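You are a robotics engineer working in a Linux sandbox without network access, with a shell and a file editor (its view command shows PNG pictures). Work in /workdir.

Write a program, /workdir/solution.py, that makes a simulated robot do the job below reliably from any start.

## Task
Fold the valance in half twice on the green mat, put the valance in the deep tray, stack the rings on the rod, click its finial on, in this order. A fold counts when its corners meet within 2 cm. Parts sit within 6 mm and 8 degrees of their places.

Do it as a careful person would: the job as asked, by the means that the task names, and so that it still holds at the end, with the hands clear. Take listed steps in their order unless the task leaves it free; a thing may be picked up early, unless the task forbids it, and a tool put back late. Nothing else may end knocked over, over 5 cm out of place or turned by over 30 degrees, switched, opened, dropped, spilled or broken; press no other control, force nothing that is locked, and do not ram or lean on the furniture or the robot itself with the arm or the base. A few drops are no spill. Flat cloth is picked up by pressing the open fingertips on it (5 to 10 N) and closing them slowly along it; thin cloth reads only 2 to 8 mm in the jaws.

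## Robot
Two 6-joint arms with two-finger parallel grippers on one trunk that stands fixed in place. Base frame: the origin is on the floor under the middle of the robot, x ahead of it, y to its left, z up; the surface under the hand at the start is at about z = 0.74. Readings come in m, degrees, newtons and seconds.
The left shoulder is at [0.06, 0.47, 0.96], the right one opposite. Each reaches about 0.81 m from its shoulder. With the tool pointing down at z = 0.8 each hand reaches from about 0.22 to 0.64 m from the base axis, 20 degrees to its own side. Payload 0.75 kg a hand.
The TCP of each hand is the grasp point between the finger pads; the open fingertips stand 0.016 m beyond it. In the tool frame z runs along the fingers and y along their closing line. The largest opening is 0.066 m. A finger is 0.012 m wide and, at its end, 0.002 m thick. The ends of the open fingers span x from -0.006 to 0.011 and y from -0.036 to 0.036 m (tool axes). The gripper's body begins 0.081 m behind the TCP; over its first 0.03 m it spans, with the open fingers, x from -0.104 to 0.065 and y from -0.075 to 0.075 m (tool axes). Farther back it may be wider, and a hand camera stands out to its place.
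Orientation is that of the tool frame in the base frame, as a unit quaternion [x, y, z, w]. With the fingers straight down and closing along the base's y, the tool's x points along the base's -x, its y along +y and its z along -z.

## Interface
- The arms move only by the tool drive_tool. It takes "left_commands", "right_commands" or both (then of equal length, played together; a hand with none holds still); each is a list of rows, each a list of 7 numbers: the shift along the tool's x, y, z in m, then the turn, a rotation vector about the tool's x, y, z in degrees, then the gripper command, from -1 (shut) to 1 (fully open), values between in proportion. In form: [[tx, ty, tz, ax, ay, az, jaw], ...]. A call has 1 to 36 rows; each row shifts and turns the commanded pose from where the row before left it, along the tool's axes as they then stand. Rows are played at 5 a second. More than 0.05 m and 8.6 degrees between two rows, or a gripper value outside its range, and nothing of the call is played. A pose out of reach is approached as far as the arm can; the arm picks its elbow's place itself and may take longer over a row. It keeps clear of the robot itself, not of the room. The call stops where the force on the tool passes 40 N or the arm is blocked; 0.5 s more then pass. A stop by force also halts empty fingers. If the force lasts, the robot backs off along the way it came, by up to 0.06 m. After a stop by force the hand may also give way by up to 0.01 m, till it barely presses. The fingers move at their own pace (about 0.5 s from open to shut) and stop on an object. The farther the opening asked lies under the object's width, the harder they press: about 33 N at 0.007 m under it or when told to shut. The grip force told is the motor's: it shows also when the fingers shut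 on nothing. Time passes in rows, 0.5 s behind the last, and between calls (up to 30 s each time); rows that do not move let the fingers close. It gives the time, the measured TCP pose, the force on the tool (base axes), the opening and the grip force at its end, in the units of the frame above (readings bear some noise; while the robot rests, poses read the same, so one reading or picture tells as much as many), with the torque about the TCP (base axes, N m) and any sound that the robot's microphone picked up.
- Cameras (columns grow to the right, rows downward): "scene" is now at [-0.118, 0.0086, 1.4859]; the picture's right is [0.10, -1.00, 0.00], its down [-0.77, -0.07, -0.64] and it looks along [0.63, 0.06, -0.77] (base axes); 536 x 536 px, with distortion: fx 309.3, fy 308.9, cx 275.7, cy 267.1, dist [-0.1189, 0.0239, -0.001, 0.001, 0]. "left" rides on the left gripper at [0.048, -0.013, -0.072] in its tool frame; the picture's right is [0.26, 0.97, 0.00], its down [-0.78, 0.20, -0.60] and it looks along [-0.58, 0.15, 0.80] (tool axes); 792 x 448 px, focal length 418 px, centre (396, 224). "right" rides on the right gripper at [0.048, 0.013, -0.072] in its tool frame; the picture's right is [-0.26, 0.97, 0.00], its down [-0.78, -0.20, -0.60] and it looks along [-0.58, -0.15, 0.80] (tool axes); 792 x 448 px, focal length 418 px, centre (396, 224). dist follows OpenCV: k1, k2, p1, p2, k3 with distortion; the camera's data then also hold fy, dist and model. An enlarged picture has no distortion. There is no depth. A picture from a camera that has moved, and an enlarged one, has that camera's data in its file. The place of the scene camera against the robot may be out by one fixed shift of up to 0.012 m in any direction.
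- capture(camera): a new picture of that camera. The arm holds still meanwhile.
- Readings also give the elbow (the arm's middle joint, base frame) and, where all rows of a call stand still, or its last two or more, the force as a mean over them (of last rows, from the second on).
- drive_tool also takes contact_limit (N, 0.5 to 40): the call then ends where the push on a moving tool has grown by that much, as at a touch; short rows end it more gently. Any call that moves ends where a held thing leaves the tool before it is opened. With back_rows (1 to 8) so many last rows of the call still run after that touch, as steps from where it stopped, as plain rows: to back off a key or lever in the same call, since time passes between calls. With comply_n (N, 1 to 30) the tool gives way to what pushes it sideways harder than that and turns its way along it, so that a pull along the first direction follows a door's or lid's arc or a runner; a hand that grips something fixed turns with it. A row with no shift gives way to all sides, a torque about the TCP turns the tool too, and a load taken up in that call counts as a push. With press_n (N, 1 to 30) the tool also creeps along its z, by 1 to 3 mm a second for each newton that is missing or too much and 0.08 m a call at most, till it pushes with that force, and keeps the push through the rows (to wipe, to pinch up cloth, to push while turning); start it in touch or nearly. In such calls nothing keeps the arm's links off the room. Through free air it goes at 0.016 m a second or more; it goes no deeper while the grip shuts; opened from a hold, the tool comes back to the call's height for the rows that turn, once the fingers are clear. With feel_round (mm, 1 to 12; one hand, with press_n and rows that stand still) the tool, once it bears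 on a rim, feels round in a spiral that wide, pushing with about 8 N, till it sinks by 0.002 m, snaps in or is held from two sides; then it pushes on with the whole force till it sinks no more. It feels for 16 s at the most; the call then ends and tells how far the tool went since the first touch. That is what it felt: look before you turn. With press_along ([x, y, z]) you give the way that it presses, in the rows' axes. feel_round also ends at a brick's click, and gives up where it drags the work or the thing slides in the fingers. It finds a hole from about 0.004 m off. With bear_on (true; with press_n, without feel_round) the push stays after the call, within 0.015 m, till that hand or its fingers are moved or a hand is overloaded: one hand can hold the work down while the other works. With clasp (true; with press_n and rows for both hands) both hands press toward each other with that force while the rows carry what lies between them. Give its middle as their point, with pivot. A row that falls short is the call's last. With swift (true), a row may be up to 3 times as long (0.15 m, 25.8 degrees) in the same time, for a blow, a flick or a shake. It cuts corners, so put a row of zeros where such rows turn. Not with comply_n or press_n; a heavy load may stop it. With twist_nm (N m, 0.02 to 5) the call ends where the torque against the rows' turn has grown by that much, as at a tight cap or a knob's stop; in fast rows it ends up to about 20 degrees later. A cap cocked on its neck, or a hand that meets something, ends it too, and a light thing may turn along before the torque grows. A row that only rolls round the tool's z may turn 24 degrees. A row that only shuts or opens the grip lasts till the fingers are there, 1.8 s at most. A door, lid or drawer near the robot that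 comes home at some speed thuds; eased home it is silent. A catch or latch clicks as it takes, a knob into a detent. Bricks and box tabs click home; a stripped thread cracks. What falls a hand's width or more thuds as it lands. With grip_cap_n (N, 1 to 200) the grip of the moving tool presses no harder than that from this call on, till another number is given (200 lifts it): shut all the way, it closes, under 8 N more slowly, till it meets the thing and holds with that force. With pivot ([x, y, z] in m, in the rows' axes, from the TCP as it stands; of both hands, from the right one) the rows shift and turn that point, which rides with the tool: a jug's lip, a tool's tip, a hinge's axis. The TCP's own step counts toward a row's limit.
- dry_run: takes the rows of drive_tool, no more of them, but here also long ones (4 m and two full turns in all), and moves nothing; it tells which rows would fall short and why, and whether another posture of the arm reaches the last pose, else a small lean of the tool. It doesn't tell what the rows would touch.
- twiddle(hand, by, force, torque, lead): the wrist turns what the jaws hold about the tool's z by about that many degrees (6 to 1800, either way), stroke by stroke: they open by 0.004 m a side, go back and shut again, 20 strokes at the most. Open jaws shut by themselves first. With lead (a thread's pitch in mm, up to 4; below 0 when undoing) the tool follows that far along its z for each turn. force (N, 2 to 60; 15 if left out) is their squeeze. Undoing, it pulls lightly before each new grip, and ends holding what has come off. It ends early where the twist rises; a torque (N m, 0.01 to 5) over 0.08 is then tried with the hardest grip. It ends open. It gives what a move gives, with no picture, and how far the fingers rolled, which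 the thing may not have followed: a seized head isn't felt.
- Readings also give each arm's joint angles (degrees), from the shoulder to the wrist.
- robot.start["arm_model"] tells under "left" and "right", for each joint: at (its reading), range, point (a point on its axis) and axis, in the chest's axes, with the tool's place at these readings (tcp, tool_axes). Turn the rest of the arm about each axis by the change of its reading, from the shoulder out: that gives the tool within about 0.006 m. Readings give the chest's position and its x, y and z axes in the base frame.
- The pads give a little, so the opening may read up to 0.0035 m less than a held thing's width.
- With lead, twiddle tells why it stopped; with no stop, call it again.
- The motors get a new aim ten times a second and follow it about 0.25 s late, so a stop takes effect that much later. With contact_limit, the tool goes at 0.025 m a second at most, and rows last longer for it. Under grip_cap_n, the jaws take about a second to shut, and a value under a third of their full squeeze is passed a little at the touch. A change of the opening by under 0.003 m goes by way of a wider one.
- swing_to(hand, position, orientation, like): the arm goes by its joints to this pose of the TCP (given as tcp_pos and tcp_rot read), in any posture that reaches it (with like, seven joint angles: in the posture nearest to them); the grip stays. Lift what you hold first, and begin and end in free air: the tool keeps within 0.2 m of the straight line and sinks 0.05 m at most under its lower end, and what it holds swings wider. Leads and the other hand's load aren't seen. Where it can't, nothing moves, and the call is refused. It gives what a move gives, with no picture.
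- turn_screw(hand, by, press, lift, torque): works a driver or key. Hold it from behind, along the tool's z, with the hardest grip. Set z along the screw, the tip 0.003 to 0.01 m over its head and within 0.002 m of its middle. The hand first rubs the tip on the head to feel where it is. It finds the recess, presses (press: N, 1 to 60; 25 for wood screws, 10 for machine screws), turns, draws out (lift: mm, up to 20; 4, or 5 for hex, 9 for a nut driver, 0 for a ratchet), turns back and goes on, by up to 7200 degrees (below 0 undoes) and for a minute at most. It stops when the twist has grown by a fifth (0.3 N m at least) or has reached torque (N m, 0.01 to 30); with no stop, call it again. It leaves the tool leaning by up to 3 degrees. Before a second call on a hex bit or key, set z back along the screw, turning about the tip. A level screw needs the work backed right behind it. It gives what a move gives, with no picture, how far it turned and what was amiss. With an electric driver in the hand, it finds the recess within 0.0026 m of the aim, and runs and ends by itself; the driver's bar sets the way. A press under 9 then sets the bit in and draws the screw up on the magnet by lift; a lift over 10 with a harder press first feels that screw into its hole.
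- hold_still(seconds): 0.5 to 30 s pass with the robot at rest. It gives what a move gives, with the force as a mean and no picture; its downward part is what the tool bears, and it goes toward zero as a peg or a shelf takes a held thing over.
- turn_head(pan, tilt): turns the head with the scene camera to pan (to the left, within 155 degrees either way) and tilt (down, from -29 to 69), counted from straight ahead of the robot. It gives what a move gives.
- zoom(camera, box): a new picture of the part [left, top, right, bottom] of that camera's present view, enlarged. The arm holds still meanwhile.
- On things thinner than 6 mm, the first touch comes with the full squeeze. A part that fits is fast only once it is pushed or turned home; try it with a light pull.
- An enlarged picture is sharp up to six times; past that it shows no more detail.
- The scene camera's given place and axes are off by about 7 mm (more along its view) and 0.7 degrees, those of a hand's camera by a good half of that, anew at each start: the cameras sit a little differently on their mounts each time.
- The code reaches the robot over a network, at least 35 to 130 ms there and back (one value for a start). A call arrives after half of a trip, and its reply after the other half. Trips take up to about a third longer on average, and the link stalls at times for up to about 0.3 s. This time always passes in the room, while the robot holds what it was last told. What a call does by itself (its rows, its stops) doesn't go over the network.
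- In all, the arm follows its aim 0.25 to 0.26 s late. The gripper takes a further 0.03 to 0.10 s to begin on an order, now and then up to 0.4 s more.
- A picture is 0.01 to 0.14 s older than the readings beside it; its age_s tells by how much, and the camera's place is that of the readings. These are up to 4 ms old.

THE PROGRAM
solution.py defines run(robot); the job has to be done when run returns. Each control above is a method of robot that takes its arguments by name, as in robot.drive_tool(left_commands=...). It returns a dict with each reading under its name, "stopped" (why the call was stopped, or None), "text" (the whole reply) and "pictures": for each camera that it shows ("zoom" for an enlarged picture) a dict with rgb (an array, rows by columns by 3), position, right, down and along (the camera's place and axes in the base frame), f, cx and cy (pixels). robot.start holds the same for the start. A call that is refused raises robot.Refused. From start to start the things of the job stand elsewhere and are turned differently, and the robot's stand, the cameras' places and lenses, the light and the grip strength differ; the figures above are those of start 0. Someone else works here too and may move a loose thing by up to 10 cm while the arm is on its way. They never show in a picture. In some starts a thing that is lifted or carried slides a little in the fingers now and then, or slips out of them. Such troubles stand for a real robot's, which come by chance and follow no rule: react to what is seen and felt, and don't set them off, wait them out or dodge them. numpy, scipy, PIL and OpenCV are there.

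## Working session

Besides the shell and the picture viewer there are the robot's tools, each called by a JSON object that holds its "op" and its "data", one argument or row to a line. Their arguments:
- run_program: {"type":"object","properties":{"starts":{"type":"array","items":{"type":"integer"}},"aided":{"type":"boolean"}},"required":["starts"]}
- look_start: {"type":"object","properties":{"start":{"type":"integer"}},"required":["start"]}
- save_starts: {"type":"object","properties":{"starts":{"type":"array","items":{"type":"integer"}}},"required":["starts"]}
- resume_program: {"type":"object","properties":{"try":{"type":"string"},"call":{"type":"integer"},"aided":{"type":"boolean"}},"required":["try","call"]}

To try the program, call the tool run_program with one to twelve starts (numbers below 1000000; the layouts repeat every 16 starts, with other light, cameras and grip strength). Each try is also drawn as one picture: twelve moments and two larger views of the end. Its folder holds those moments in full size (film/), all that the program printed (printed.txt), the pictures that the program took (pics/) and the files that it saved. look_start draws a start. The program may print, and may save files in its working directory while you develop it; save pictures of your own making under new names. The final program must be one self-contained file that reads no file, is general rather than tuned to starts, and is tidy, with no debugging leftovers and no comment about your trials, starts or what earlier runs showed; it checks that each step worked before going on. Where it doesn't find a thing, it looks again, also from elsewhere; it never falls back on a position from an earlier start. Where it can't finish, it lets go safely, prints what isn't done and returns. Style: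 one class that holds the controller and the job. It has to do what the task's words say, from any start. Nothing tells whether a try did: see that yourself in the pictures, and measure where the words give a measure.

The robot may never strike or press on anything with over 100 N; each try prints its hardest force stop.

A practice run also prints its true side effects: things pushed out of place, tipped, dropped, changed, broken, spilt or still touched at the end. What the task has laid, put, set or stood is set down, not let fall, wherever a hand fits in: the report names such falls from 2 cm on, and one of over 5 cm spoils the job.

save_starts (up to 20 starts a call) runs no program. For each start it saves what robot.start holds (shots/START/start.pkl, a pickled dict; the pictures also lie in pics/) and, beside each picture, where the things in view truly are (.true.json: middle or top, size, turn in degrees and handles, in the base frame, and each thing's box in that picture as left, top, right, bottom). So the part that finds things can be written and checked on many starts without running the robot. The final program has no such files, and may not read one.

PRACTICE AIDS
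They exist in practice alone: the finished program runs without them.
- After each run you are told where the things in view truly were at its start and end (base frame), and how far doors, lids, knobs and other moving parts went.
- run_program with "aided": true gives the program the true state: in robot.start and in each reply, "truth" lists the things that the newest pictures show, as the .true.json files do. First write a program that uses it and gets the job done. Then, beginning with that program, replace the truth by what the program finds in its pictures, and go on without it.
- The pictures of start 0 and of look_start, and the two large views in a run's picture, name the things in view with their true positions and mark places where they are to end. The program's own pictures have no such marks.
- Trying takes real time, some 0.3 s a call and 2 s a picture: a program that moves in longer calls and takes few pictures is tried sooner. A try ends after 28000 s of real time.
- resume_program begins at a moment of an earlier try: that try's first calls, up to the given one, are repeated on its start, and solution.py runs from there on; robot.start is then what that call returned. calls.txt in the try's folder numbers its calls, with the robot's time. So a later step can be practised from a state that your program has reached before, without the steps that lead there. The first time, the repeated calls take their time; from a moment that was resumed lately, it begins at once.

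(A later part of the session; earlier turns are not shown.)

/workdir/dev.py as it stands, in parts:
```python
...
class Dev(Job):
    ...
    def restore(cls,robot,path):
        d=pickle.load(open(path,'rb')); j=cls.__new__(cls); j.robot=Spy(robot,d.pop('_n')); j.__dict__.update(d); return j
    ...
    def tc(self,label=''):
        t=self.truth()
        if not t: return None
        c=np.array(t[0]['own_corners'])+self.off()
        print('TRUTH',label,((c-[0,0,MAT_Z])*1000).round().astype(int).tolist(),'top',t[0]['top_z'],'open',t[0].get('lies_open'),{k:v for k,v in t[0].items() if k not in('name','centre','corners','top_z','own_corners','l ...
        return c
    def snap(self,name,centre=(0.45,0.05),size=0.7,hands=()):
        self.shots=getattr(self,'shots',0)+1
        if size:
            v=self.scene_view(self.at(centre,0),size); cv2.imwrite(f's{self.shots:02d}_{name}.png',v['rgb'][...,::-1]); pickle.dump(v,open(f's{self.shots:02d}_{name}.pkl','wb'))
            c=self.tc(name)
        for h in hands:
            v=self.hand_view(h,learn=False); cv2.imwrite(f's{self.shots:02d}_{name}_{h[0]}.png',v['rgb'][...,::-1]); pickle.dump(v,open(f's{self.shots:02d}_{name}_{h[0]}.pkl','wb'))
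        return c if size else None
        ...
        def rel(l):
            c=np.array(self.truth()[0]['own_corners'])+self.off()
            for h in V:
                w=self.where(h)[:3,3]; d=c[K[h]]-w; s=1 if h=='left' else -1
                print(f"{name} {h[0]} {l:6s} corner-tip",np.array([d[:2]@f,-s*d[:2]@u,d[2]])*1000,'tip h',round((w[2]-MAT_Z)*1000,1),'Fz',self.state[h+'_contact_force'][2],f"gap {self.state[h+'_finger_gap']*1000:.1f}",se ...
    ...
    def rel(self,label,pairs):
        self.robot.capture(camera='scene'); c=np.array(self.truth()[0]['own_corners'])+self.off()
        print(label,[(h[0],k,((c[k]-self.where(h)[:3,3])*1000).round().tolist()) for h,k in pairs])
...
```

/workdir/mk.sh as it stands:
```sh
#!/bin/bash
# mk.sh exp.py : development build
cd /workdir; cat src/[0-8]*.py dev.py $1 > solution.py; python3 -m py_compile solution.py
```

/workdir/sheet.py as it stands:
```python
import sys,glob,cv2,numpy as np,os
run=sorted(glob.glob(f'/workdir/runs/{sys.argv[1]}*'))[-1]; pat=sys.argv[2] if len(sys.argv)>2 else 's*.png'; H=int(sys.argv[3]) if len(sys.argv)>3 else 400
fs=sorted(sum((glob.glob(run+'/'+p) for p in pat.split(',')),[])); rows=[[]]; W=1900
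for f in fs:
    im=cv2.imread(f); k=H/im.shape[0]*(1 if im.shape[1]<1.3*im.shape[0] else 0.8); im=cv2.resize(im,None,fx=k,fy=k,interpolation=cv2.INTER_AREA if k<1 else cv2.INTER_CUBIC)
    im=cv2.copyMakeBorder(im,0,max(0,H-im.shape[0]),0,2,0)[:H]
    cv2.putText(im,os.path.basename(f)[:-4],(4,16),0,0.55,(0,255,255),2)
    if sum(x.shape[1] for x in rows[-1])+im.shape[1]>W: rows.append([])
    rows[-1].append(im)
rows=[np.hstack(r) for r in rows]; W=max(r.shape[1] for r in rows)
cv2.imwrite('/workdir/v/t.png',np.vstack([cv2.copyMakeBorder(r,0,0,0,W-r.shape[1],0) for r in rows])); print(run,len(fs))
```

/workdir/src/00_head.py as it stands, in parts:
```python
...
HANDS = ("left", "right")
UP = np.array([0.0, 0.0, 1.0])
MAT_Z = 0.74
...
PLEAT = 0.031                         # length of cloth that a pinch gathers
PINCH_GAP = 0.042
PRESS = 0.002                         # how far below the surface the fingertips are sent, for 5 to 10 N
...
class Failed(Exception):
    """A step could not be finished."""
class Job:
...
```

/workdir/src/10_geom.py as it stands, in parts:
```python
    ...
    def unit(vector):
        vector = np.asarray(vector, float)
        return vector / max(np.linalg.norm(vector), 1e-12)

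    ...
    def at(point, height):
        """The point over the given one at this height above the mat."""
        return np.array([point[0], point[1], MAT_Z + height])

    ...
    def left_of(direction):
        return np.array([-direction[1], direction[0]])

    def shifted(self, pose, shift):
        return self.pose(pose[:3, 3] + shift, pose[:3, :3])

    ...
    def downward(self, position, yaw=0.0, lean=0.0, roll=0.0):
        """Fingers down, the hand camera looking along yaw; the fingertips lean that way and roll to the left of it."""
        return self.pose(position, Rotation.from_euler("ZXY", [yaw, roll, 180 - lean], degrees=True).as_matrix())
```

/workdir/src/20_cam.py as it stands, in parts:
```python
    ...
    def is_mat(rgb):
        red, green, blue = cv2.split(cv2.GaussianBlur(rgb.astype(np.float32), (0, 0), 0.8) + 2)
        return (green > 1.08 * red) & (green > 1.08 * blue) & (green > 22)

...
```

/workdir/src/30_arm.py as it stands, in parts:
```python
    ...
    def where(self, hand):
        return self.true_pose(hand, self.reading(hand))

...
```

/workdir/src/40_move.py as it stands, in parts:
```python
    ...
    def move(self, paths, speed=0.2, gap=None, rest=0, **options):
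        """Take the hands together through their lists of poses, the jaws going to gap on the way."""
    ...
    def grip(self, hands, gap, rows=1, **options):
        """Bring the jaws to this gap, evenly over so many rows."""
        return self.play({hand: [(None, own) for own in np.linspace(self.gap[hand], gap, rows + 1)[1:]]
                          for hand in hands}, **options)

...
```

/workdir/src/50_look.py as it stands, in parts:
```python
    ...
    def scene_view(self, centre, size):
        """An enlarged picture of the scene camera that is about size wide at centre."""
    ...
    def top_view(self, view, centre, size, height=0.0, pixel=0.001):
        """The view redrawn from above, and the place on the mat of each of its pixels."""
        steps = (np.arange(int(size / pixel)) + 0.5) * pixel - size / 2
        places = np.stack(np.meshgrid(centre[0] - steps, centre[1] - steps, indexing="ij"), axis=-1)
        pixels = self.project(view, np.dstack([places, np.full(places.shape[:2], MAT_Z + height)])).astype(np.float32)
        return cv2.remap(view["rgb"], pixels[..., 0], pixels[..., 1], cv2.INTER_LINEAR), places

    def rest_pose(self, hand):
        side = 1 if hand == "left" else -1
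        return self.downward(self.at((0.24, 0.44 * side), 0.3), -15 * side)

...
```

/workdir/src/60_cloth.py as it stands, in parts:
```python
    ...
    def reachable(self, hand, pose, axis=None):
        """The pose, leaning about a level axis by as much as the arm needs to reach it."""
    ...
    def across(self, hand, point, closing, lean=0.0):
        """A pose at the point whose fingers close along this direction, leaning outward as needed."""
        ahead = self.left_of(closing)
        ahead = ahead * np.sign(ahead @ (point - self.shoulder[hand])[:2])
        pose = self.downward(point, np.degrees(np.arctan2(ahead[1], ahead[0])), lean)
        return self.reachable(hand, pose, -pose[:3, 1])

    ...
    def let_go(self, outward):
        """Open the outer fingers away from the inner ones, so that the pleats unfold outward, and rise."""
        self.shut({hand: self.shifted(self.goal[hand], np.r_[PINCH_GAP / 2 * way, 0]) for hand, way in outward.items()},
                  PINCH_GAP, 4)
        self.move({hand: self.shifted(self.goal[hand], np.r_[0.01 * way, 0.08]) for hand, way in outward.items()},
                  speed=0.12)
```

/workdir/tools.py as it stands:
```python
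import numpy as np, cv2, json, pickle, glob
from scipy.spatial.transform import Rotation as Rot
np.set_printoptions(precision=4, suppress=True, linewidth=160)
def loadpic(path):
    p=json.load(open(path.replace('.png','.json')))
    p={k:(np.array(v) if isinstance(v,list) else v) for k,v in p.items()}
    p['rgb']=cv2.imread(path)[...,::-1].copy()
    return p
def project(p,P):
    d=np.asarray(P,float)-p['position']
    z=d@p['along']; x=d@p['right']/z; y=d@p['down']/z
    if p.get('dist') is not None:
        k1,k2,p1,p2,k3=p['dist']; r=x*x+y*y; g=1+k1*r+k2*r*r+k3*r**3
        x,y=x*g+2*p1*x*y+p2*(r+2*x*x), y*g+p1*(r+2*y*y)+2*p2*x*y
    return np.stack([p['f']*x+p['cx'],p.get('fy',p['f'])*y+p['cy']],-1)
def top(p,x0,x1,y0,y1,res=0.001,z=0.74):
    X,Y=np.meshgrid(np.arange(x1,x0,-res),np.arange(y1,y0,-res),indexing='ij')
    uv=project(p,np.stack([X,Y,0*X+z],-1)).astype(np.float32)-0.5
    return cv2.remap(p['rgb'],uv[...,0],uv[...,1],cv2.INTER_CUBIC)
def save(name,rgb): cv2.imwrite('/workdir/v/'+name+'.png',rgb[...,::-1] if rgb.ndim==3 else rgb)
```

{"op": "resume_program", "data": {
  "try": "014_start0",
  "call": 56,
  "aided": true
}}

```text
start 0: the program ran to its end; ended at 84 s after 9 calls; force stops 0; side effects: none; picture: runs/015_start0/film.png
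truly, at the start (base frame, m): valance middle [0.434, 0.061, 0.746], its own corners [[0.379, 0.039, 0.742], [0.331, -0.185, 0.745], [0.425, 0.087, 0.754], [0.553, 0.305, 0.742]], 60% lying open; green mat top [0.612, 0.069, 0.74], turned -90.0 degrees; order tray top [0.427, -0.34, 0.745], turned -102.0 degrees; curtain ring rod middle [0.562, 0.37, 0.785], turned -88.0 degrees; curtain ring middle [0.291, 0.534, 0.745], turned 118.0 degrees; curtain ring middle [0.272, 0.398, 0.75], turned 27.0 degrees; curtain ring middle [0.337, 0.41, 0.75], turned -87.0 degrees; curtain ring middle [0.424, 0.552, 0.745], turned 167.0 degrees; curtain ring middle [0.554, 0.462, 0.745], turned -69.0 degrees; ball finial middle [0.478, 0.454, 0.755], turned -60.0 degrees; curtain ring tray middle [0.337, 0.375, 0.744], turned -87.0 degrees; deep tray middle [0.427, -0.34, 0.755], turned -102.0 degrees
truly, at the end (base frame, m): valance middle [0.428, 0.049, 0.743], its own corners [[0.327, -0.123, 0.758], [0.295, -0.121, 0.747], [0.312, 0.22, 0.746], [0.35, 0.211, 0.754]], 53% lying open; green mat top [0.612, 0.069, 0.74], turned -90.0 degrees; order tray top [0.427, -0.34, 0.745], turned -102.0 degrees; curtain ring rod middle [0.562, 0.37, 0.785], turned -88.0 degrees; curtain ring middle [0.291, 0.534, 0.745], turned 118.0 degrees; curtain ring middle [0.272, 0.398, 0.75], turned 27.0 degrees; curtain ring middle [0.337, 0.41, 0.75], turned -87.0 degrees; curtain ring middle [0.424, 0.552, 0.745], turned 167.0 degrees; ball finial middle [0.478, 0.454, 0.755], turned -60.0 degrees; curtain ring tray middle [0.337, 0.375, 0.744], turned -87.0 degrees; deep tray middle [0.427, -0.34, 0.755], turned -102.0 degrees; bobbin case middle [0.35, -0.57, 0.747], turned -90.0 degrees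; bobbin cover middle [0.445, -0.575, 0.758], turned -90.0 degrees; hem guide middle [0.275, -0.614, 0.748], turned -90.0 degrees
TRUTH  [[325, -127, 18], [293, -125, 7], [310, 216, 6], [348, 207, 14]] top 0.767 open 0.53 
TRUTH  [[325, -127, 18], [293, -125, 7], [310, 216, 6], [348, 207, 14]] top 0.767 open 0.53 
TRUTH l [[325, -127, 18], [293, -125, 7], [310, 216, 6], [348, 207, 14]] top 0.767 open 0.53 
TRUTH r [[325, -127, 18], [293, -125, 7], [310, 216, 6], [348, 207, 14]] top 0.767 open 0.53
```

```bash
cd /workdir && python3 sheet.py 015 's*.png' 380
```

```text
/workdir/runs/015_start0 4
```

View /workdir/v/t.png

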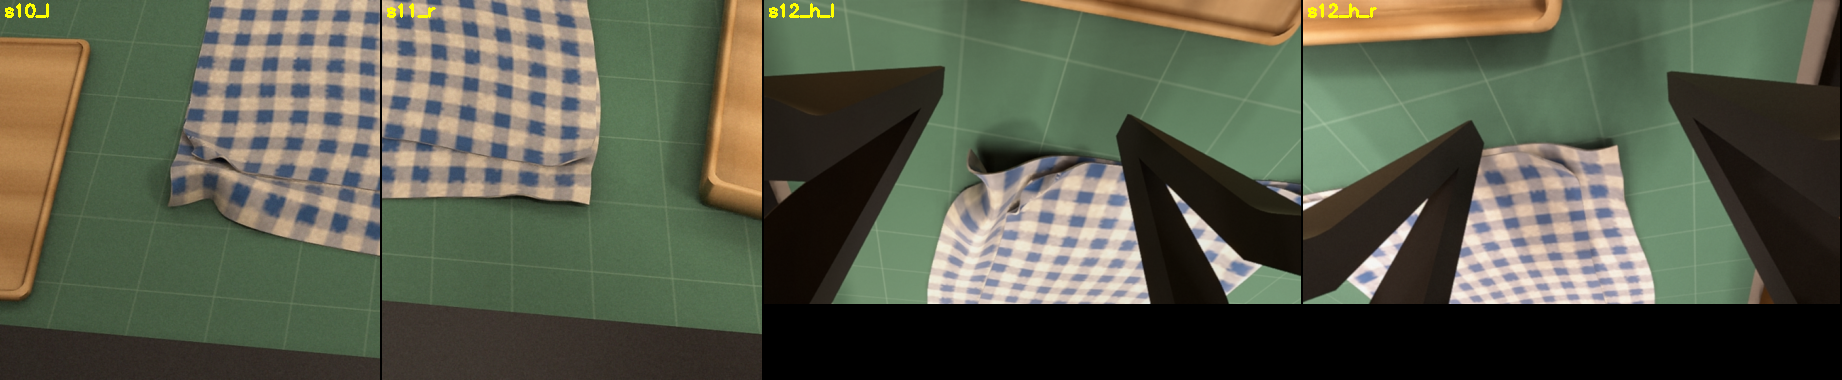

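```bash
cd /workdir && cat > t_col.py <<'E'
from tools import *
ims=[]
for s in range(16):
    p=loadpic(f'shots/{s}/pics/000_scene.png'); T=json.load(open(f'shots/{s}/pics/000_scene.true.json'))['things']
    g=lambda n:[t for t in T if t['name']==n]
    def col(P,r=1):
        u,v=np.round(project(p,P)-0.5).astype(int); return p['rgb'][v-r:v+r+1,u-r:u+r+1].reshape(-1,3).astype(float)
    rgb=p['rgb'].astype(float); m=(rgb[...,1]>1.08*rgb[...,0])&(rgb[...,1]>1.08*rgb[...,2])&(rgb[...,1]>30)
    mat=np.median(rgb[m],0)
    c=np.array(g('valance')[0]['own_corners']); cl=col((c[1]*0.65+c[0]*0.35)+[-0.02,0,0],7)
    o=cl.sum(1).argsort(); blue=cl[o[:25]].mean(0); cream=cl[o[-25:]].mean(0)
    t=g('curtain ring tray'); wood=np.median(col(np.array(t[0]['centre'])+[0.05,-0.03,0],4),0) if t else mat*0
    f=lambda x:' '.join(f'{v:.2f}' for v in x/mat)
    print(s,mat,'cream',f(cream),'blue',f(blue),'wood',f(wood))
    ims.append(p['rgb'][170:380,70:500])
save('t',np.vstack([np.hstack(ims[i:i+4]) for i in range(0,16,4)]))
E
python3 t_col.py
```

```text
0 [100. 127.  93.] cream 2.36 1.74 2.09 blue 0.92 0.77 1.22 wood 2.21 1.28 1.05
1 [103. 131.  97.] cream 2.42 1.82 2.21 blue 1.03 0.86 1.33 wood 2.09 1.22 1.02
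2 [108. 138. 103.] cream 2.33 1.74 2.12 blue 0.99 0.84 1.26 wood 2.26 1.32 1.11
3 [ 98. 120.  89.] cream 2.41 1.80 2.18 blue 0.91 0.78 1.04 wood 2.10 1.22 1.03
4 [102. 125.  93.] cream 2.24 1.73 2.14 blue 1.05 0.84 1.22 wood 2.17 1.35 1.17
5 [122. 150. 113.] cream 2.09 1.69 2.07 blue 0.96 0.82 1.26 wood 1.89 1.11 0.93
6 [108. 128.  91.] cream 2.35 1.81 2.28 blue 1.04 0.83 1.25 wood 1.85 1.09 0.98
7 [110. 139. 103.] cream 2.31 1.77 2.17 blue 1.00 0.91 1.14 wood 1.43 0.78 0.67
8 [118. 154. 118.] cream 2.16 1.65 2.09 blue 0.82 0.73 0.89 wood 1.91 1.10 0.91
9 [102. 129.  97.] cream 2.42 1.81 2.17 blue 1.02 0.89 1.10 wood 2.19 1.27 1.03
10 [104. 131.  97.] cream 2.23 1.62 1.94 blue 0.88 0.72 1.04 wood 2.14 1.24 1.02
11 [112. 146. 112.] cream 2.13 1.64 2.01 blue 0.91 0.84 1.04 wood 2.12 1.53 1.69
12 [103. 132.  97.] cream 2.38 1.79 2.15 blue 0.94 0.83 1.10 wood 2.09 1.20 0.97
13 [118. 148. 110.] cream 2.15 1.63 1.97 blue 0.75 0.65 1.04 wood 2.03 1.21 1.03
14 [102. 133. 100.] cream 2.43 1.81 2.16 blue 0.95 0.88 1.09 wood 2.17 1.26 1.03
15 [108. 140. 107.] cream 2.15 1.65 2.00 blue 0.92 0.80 1.08 wood 1.81 1.06 0.89
```

View /workdir/v/t.png

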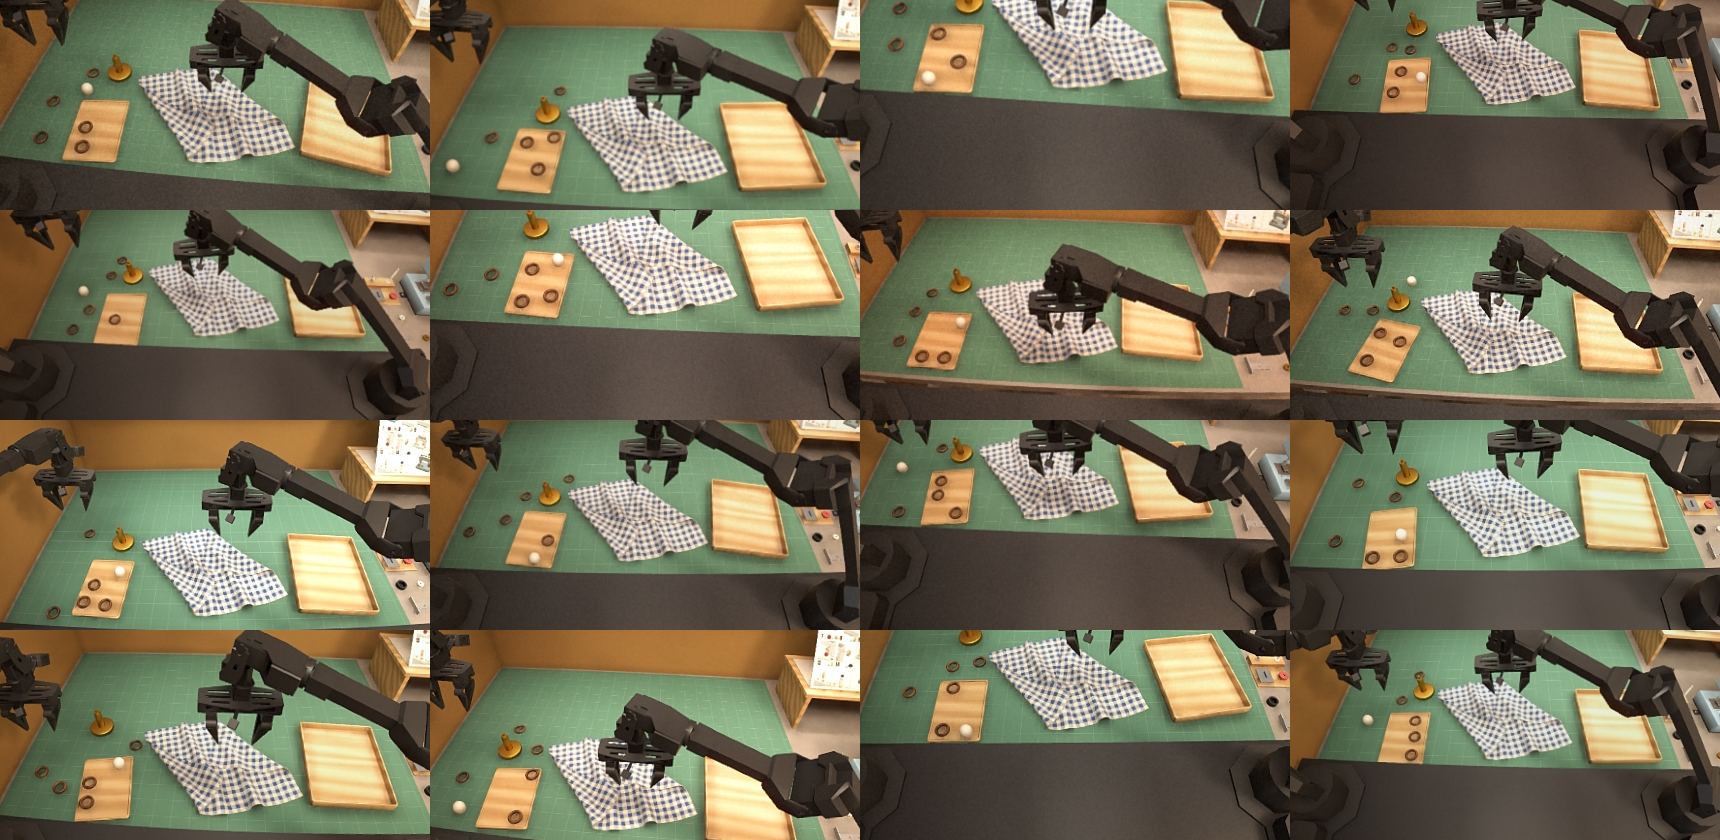

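```bash
cd /workdir && cat > e11.py <<'E'
def run(robot):
    j=Dev.restore(robot,'/workdir/runs/007_start0/ck_cal.pkl')
    j.verbose=False
    C=np.array([0.423,0.083]); h='left'
    for k,(off,yaw,g,z) in enumerate((((0.03,-0.03),-45,0.036,0.003),((0.045,-0.06),-90,0.036,0.001),((0.02,-0.10),0,0.036,-0.002),((0.10,-0.05),-45,0.042,0.002))):
        P=lambda z:j.reachable(h,j.downward(j.at(C+off,z),yaw,0))
        j.move({h:[P(0.1),P(0.03)]},gap=g); j.move({h:P(z)},speed=0.05)
        s=lambda l:print(k,l,'tip',round((j.where(h)[2,3]-MAT_Z)*1000,1),'Fz',j.state[h+'_contact_force'][2],'gap',j.state[h+'_finger_gap']*1000,j.state[h+'_grasp_force'])
        s('down')
        if not j.grip([h],0.001,6): j.grip([h],0.001,2)
        s('shut'); j.move({h:P(0.09)},speed=0.1); s('lift')
        j.snap(f't{k}',(0.44,0.03),0.5)
        j.move({h:P(0.015)},speed=0.1); j.grip([h],0.04,2); j.move({h:P(0.1)})
    j.move({h:j.rest_pose(h)}); j.snap('end',(0.44,0.03),0.5)
E
./mk.sh e11.py
```

```text
(no output)
```

{"op": "resume_program", "data": {
  "try": "007_start0",
  "call": 21,
  "aided": true
}}

```text
start 0: the program ran to its end; ended at 73 s after 34 calls; force stops 0; side effects: none; picture: runs/016_start0/film.png
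truly, at the start (base frame, m): valance middle [0.434, 0.061, 0.746], its own corners [[0.379, 0.039, 0.742], [0.331, -0.185, 0.745], [0.425, 0.087, 0.754], [0.553, 0.305, 0.742]], 60% lying open; green mat top [0.612, 0.069, 0.74], turned -90.0 degrees; order tray top [0.427, -0.34, 0.745], turned -102.0 degrees; curtain ring rod middle [0.562, 0.37, 0.785], turned -88.0 degrees; curtain ring middle [0.291, 0.534, 0.745], turned 118.0 degrees; curtain ring middle [0.272, 0.398, 0.75], turned 27.0 degrees; curtain ring middle [0.337, 0.41, 0.75], turned -87.0 degrees; curtain ring middle [0.424, 0.552, 0.745], turned 167.0 degrees; curtain ring middle [0.554, 0.462, 0.745], turned -69.0 degrees; ball finial middle [0.478, 0.454, 0.755], turned -60.0 degrees; curtain ring tray middle [0.337, 0.375, 0.744], turned -87.0 degrees; deep tray middle [0.427, -0.34, 0.755], turned -102.0 degrees
truly, at the end (base frame, m): valance middle [0.44, 0.051, 0.749], its own corners [[0.393, 0.013, 0.746], [0.363, -0.157, 0.746], [0.463, 0.082, 0.759], [0.554, 0.288, 0.742]], 52% lying open; green mat top [0.612, 0.069, 0.74], turned -90.0 degrees; order tray top [0.427, -0.34, 0.745], turned -102.0 degrees; curtain ring rod middle [0.562, 0.37, 0.785], turned -88.0 degrees; curtain ring middle [0.291, 0.534, 0.745], turned 118.0 degrees; curtain ring middle [0.272, 0.398, 0.75], turned 27.0 degrees; curtain ring middle [0.337, 0.41, 0.75], turned -87.0 degrees; curtain ring middle [0.424, 0.552, 0.745], turned 167.0 degrees; curtain ring middle [0.554, 0.462, 0.745], turned -69.0 degrees; ball finial middle [0.478, 0.454, 0.755], turned -60.0 degrees; curtain ring tray middle [0.337, 0.375, 0.744], turned -87.0 degrees; hem guide middle [0.275, -0.614, 0.748], turned -90.0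 degrees; bobbin case middle [0.35, -0.57, 0.747], turned -90.0 degrees; deep tray middle [0.427, -0.34, 0.755], turned -102.0 degrees; wound bobbin middle [0.35, -0.64, 0.746], turned -90.0 degrees; bobbin cover middle [0.445, -0.575, 0.758], turned -90.0 degrees
0 down tip 2.3 Fz 0.4 gap 35.9 0.0
0 shut tip 1.2 Fz 2.5 gap 1.9 33.0
0 lift tip 88.1 Fz -0.8 gap 1.9 33.2
TRUTH t0 [[377, 35, 2], [331, -187, 9], [430, 90, 89], [551, 301, 2]] top 0.838 open 0.58 
1 down tip 3.2 Fz 3.1 gap 36.2 0.1
1 shut tip 2.3 Fz 1.7 gap 1.9 33.0
1 lift tip 87.5 Fz -0.9 gap 1.9 32.5
TRUTH t1 [[377, 35, 2], [321, -164, 28], [450, 93, 60], [551, 301, 2]] top 0.849 open 0.54 
2 down tip 4.2 Fz 5.7 gap 36.2 0.2
2 shut tip 1.6 Fz 5.4 gap 2.2 33.1
2 lift tip 88.2 Fz -1.4 gap 2.2 32.6
TRUTH t2 [[385, 13, 35], [362, -160, 9], [452, 74, 43], [552, 285, 2]] top 0.845 open 0.5 
3 down tip 3.1 Fz 0.9 gap 42.1 0.0
3 shut tip 2.6 Fz 5.0 gap 0.0 6.7
3 lift tip 87.3 Fz -1.5 gap 0.0 7.2
TRUTH t3 [[391, 10, 7], [361, -161, 6], [455, 75, 20], [552, 284, 2]] top 0.786 open 0.52 
TRUTH end [[391, 9, 6], [361, -161, 6], [461, 78, 19], [552, 284, 2]] top 0.787 open 0.52
```

```bash
cd /workdir && python3 sheet.py 016 's*.png' 370
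```

```text
/workdir/runs/016_start0 5
```

View /workdir/v/t.png

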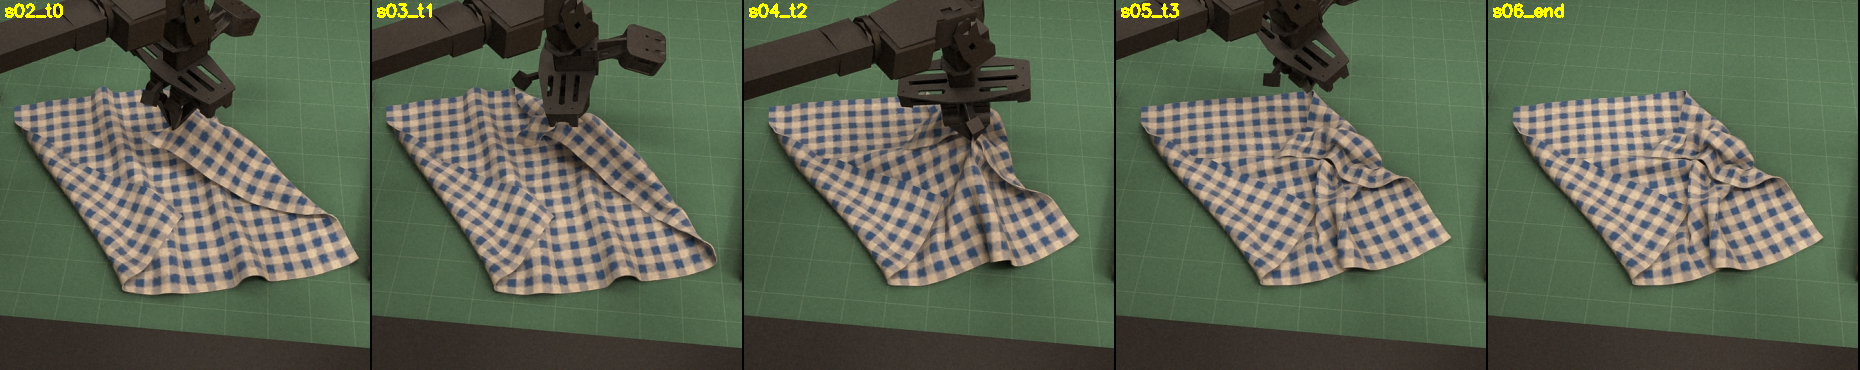

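```bash
cd /workdir && cat > e12.py <<'E'
def run(robot):
    j=Dev.restore(robot,'/workdir/runs/011_start0/ck_flat.pkl'); j.verbose=False
    A,D=np.array([0.278,-0.149]),np.array([0.289,0.199]); PP=(('left',3),('right',0))
    s=lambda l:print(l,[(round((j.where(h)[2,3]-MAT_Z)*1000,1),j.state[h+'_contact_force'][2],round(j.state[h+'_finger_gap']*1000,1),j.state[h+'_grasp_force']) for h in HANDS])
    for k,phi in enumerate((45,90,10)):
        u=j.unit(D-A); f=-j.left_of(u); c,sn=np.cos(np.radians(phi)),np.sin(np.radians(phi))
        holds={'left':(D+{45:0*f,90:-0.012*u,10:0.012*f}[phi],sn*f-c*u),'right':(A+{45:0*f,90:0.012*u,10:0.012*f}[phi],sn*f+c*u)}
        down,shut={}, {}
        for hand,(edge,inward) in holds.items():
            pose=j.across(hand,j.at(edge+(PLEAT-PINCH_GAP/2)*inward,0),inward)
            down[hand]=j.shifted(pose,-PRESS*UP); shut[hand]=j.shifted(down[hand],np.r_[PINCH_GAP/2*inward,0])
        j.move({hand:[j.shifted(pose,height*UP) for height in (0.07,0.03)] for hand,pose in down.items()},gap=PINCH_GAP)
        j.move(down,speed=0.05)
        if not j.shut(shut,0.0022,7): j.shut(shut,0.0022,3)
        s('2.2mm')
        if k: j.grip(HANDS,0.0,3,grip_cap_n=8); s('cap')
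        j.move({h:j.shifted(shut[h],np.r_[0.03*f,0.12]) for h in HANDS},speed=0.1,rest=10); s('lift'); j.rel('lift',PP)
        j.move({h:[j.shifted(shut[h],np.r_[0.03*f,0.04]),j.shifted(shut[h],0.012*UP)] for h in HANDS},speed=0.1)
        w={h:j.where(h)[:3,3] for h in HANDS}
        j.let_go({h:-holds[h][1] for h in HANDS})
        j.snap(f't{k}',(0,0),0,HANDS); j.robot.capture(camera='scene'); cc=j.tc()
        print('landed',[(np.array([(cc[i]-w[h])[:2]@f,-sg*(cc[i]-w[h])[:2]@u,cc[i][2]-MAT_Z])*1000).round().tolist() for (h,i),sg in zip(PP,(1,-1))])
        A,D=cc[0][:2],cc[3][:2]
E
./mk.sh e12.py
```

```text
(no output)
```

{"op": "resume_program", "data": {
  "try": "011_start0",
  "call": 40,
  "aided": true
}}

```text
start 0: the program ran to its end; ended at 94 s after 35 calls; force stops 0; side effects: none; picture: runs/017_start0/film.png
truly, at the start (base frame, m): valance middle [0.434, 0.061, 0.746], its own corners [[0.379, 0.039, 0.742], [0.331, -0.185, 0.745], [0.425, 0.087, 0.754], [0.553, 0.305, 0.742]], 60% lying open; green mat top [0.612, 0.069, 0.74], turned -90.0 degrees; order tray top [0.427, -0.34, 0.745], turned -102.0 degrees; curtain ring rod middle [0.562, 0.37, 0.785], turned -88.0 degrees; curtain ring middle [0.291, 0.534, 0.745], turned 118.0 degrees; curtain ring middle [0.272, 0.398, 0.75], turned 27.0 degrees; curtain ring middle [0.337, 0.41, 0.75], turned -87.0 degrees; curtain ring middle [0.424, 0.552, 0.745], turned 167.0 degrees; curtain ring middle [0.554, 0.462, 0.745], turned -69.0 degrees; ball finial middle [0.478, 0.454, 0.755], turned -60.0 degrees; curtain ring tray middle [0.337, 0.375, 0.744], turned -87.0 degrees; deep tray middle [0.427, -0.34, 0.755], turned -102.0 degrees
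truly, at the end (base frame, m): valance middle [0.505, 0.026, 0.743], its own corners [[0.284, -0.128, 0.761], [0.601, -0.137, 0.743], [0.637, 0.208, 0.744], [0.29, 0.161, 0.748]], 79% lying open; green mat top [0.612, 0.069, 0.74], turned -90.0 degrees; order tray top [0.427, -0.34, 0.745], turned -102.0 degrees; curtain ring rod middle [0.562, 0.37, 0.785], turned -88.0 degrees; curtain ring middle [0.291, 0.534, 0.745], turned 118.0 degrees; curtain ring middle [0.272, 0.398, 0.75], turned 27.0 degrees; curtain ring middle [0.337, 0.41, 0.75], turned -87.0 degrees; curtain ring middle [0.424, 0.552, 0.745], turned 167.0 degrees; curtain ring middle [0.554, 0.462, 0.745], turned -69.0 degrees; ball finial middle [0.478, 0.454, 0.755], turned -60.0 degrees; curtain ring tray middle [0.337, 0.375, 0.744], turned -87.0 degrees; deep tray middle [0.427, -0.34, 0.755], turned -102.0 degrees; bobbin case middle [0.35, -0.57, 0.747], turned -90.0 degrees
2.2mm [(np.float64(0.4), 7.2, 2.4, 11.2), (np.float64(0.5), 4.5, 2.2, 1.8)]
lift [(np.float64(120.1), -0.5, 2.4, 10.8), (np.float64(120.0), -1.0, 2.2, 1.9)]
lift [('l', 3, [-2.0, -1.0, 9.0]), ('r', 0, [-3.0, 5.0, 13.0])]
TRUTH  [[278, -139, 5], [607, -138, 3], [643, 204, 4], [291, 189, 8]] top 0.762 open 0.82 
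landed [[-19.0, -12.0, 8.0], [-20.0, -12.0, 5.0]]
2.2mm [(np.float64(0.5), 6.3, 2.7, 10.2), (np.float64(0.5), 2.2, 2.4, 22.7)]
cap [(np.float64(0.6), 4.8, 2.7, 8.3), (np.float64(0.4), 3.4, 2.7, 6.3)]
lift [(np.float64(119.3), -1.3, 2.7, 8.1), (np.float64(119.3), -0.9, 2.7, 5.8)]
lift [('l', 3, [-0.0, -3.0, 16.0]), ('r', 0, [-1.0, -6.0, 20.0])]
TRUTH  [[281, -145, 16], [606, -139, 3], [640, 206, 4], [298, 175, 2]] top 0.758 open 0.83 
landed [[-22.0, 2.0, 2.0], [-25.0, -18.0, 16.0]]
2.2mm [(np.float64(0.6), 5.1, 2.4, 25.3), (np.float64(0.8), 4.8, 2.4, 30.1)]
cap [(np.float64(0.6), 4.8, 2.7, 7.7), (np.float64(0.8), 5.2, 3.0, 5.8)]
lift [(np.float64(120.0), -0.4, 2.7, 8.1), (np.float64(119.9), -1.3, 3.0, 6.3)]
lift [('l', 3, [-16.0, 10.0, -7.0]), ('r', 0, [-3.0, 1.0, 21.0])]
TRUTH  [[282, -132, 21], [599, -141, 3], [635, 204, 4], [288, 157, 8]] top 0.768 open 0.79 
landed [[-26.0, -11.0, 8.0], [-15.0, -18.0, 21.0]]
```

```bash
cd /workdir && python3 sheet.py 017 's*.png' 400
```

```text
/workdir/runs/017_start0 6
```

View /workdir/v/t.png

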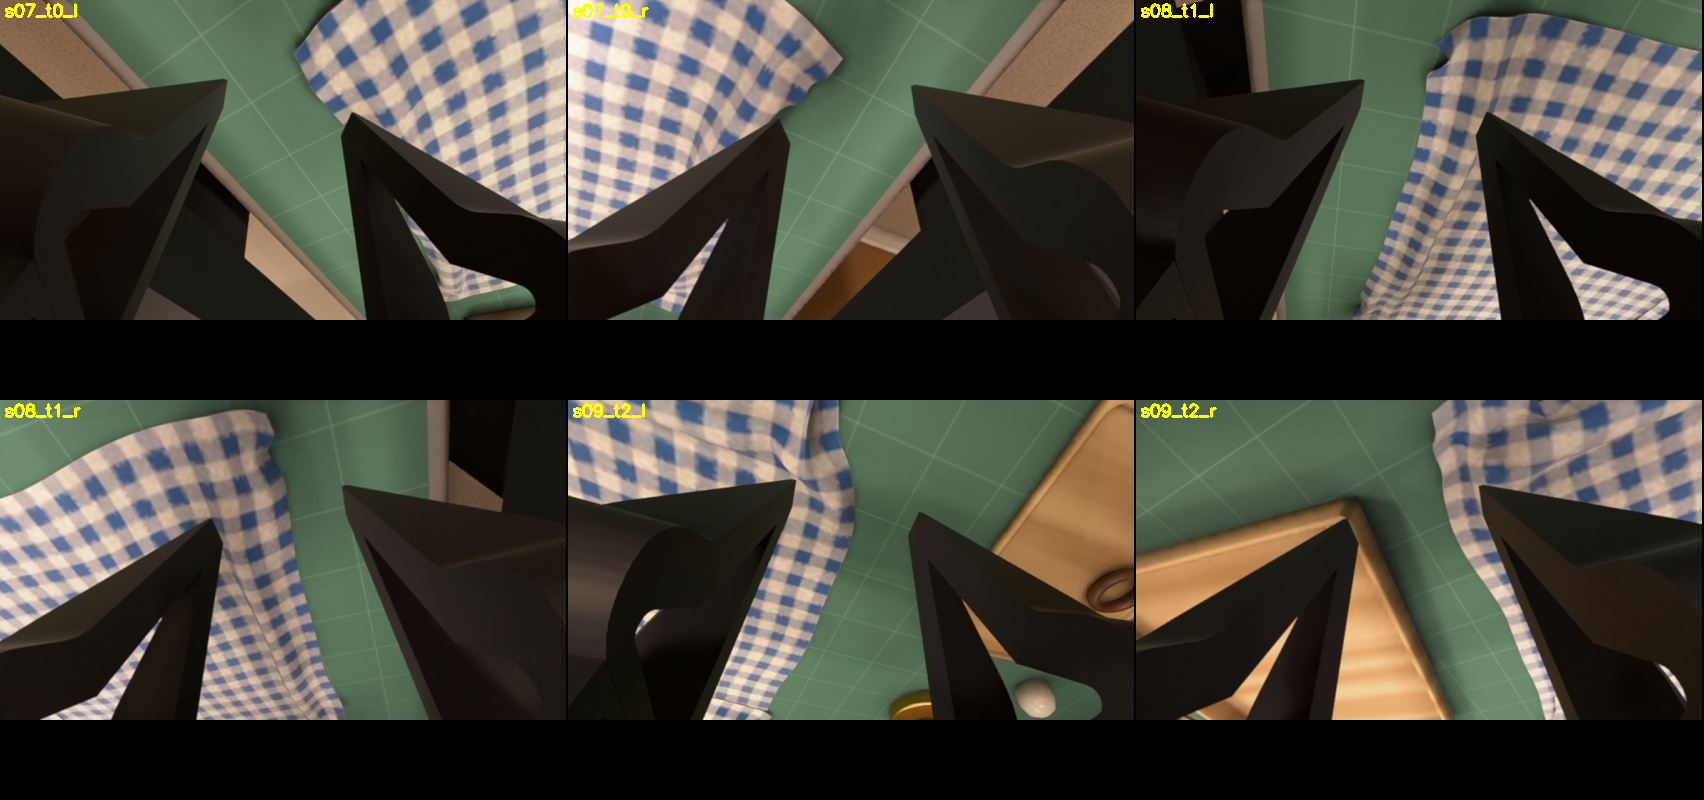

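```bash
cd /workdir && cat > src/55_find.py <<'E'
    # ------------------------------------------------------------------ finding things

    @staticmethod
    def disc(radius):
        return cv2.getStructuringElement(cv2.MORPH_ELLIPSE, (2 * int(radius) + 1,) * 2)

    def colours(self, rgb):
        """Red, green and blue as multiples of the mat's."""
        smooth, mat = cv2.GaussianBlur(rgb.astype(np.float32), (0, 0), 0.8) + 2, self.is_mat(rgb)
        if mat.sum() < 200:
            raise Failed("the mat is not in view")
        return cv2.split(smooth / np.median(smooth[mat], axis=0))

    def cloth_mask(self, rgb):
        """The valance in a top view: blue checks and the pale ones next to them."""
        red, green, blue = self.colours(rgb)
        checks = ndimage.binary_opening((blue > 1.45 * red) & (blue > 1.3 * green), iterations=2)
        mask = (green ** 2 < 0.8 * red * blue) & (blue > 0.68 * red) & ((blue > 0.7) | (blue > 1.3 * red))
        mask &= ndimage.distance_transform_edt(~checks) < 24
        labels, count = ndimage.label(ndimage.binary_opening(ndimage.binary_fill_holes(mask)))
        if not count or checks.sum() < 300:
            return None
        return labels == 1 + np.argmax(ndimage.sum(checks, labels, np.arange(count) + 1))

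    def see_cloth(self, centre, size):
        """The valance's outline on the mat, counterclockwise, and the top view that shows it."""
        for centre, size in ((centre, size), ((0.48, 0.0), 1.0)):
            rgb, places = self.top_view(self.scene_view(self.at(centre, 0), size), centre, size, 0.003)
            mask = self.cloth_mask(rgb)
            if mask is not None and not (mask[[0, -1]].any() or mask[:, [0, -1]].any()):
                break
        if mask is None:
            raise Failed("the valance is not in view")
        contour = max(cv2.findContours(mask.astype(np.uint8), cv2.RETR_EXTERNAL, cv2.CHAIN_APPROX_NONE)[0], key=len)
        return {"outline": places[contour[:, 0, 1], contour[:, 0, 0]], "rgb": rgb, "mask": mask, "places": places}

    def extreme(self, outline, direction):
        """The tip of an outline in this direction."""
        score = outline @ self.unit(direction)
        return outline[score > score.max() - 0.0015].mean(axis=0) + 0.0015 * self.unit(direction)

E
cat > t_cl.py <<'E'
import sys,glob,pickle,cv2,numpy as np,subprocess
subprocess.run('cat src/[0-8]*.py > base.py',shell=True)
from base import *
j=Job.__new__(Job); ims=[]
for f,c,s in (('007_start0/s01_start',(0.45,0.05),0.7),('011_start0/s06_flat',(0.45,0.03),0.7),('014_start0/s07_laid',(0.45,0.03),0.7),('012_start0/s11_done',(0.42,0.03),0.5)):
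    v=pickle.load(open(f'runs/{f}.pkl','rb')); j.scene_view=lambda a,b:v
    k=j.see_cloth(c,s); o=k['outline']
    print(f,[(j.extreme(o,d)*1000).round().astype(int).tolist() for d in ((-1,-1),(-1,1),(1,1),(1,-1))], cv2.contourArea(o.astype(np.float32),True))
    im=k['rgb'].copy(); im[k['mask']^ndimage.binary_erosion(k['mask'])]=(255,0,0); ims.append(cv2.resize(im,(700,700)))
cv2.imwrite('v/t.png',np.hstack(ims[:2])[...,::-1])
E
python3 t_cl.py
```

```text
007_start0/s01_start [[327, -188], [263, 98], [552, 300], [423, -155]] 0.1002685002128455
011_start0/s06_flat [[276, -149], [288, 199], [705, 197], [672, -154]] 0.14368000267067044
014_start0/s07_laid [[307, -128], [312, 217], [901, 259], [889, -192]] 0.2204370014368644
012_start0/s11_done [[332, -111], [314, 220], [540, 249], [556, -117]] 0.08139199915271492
```

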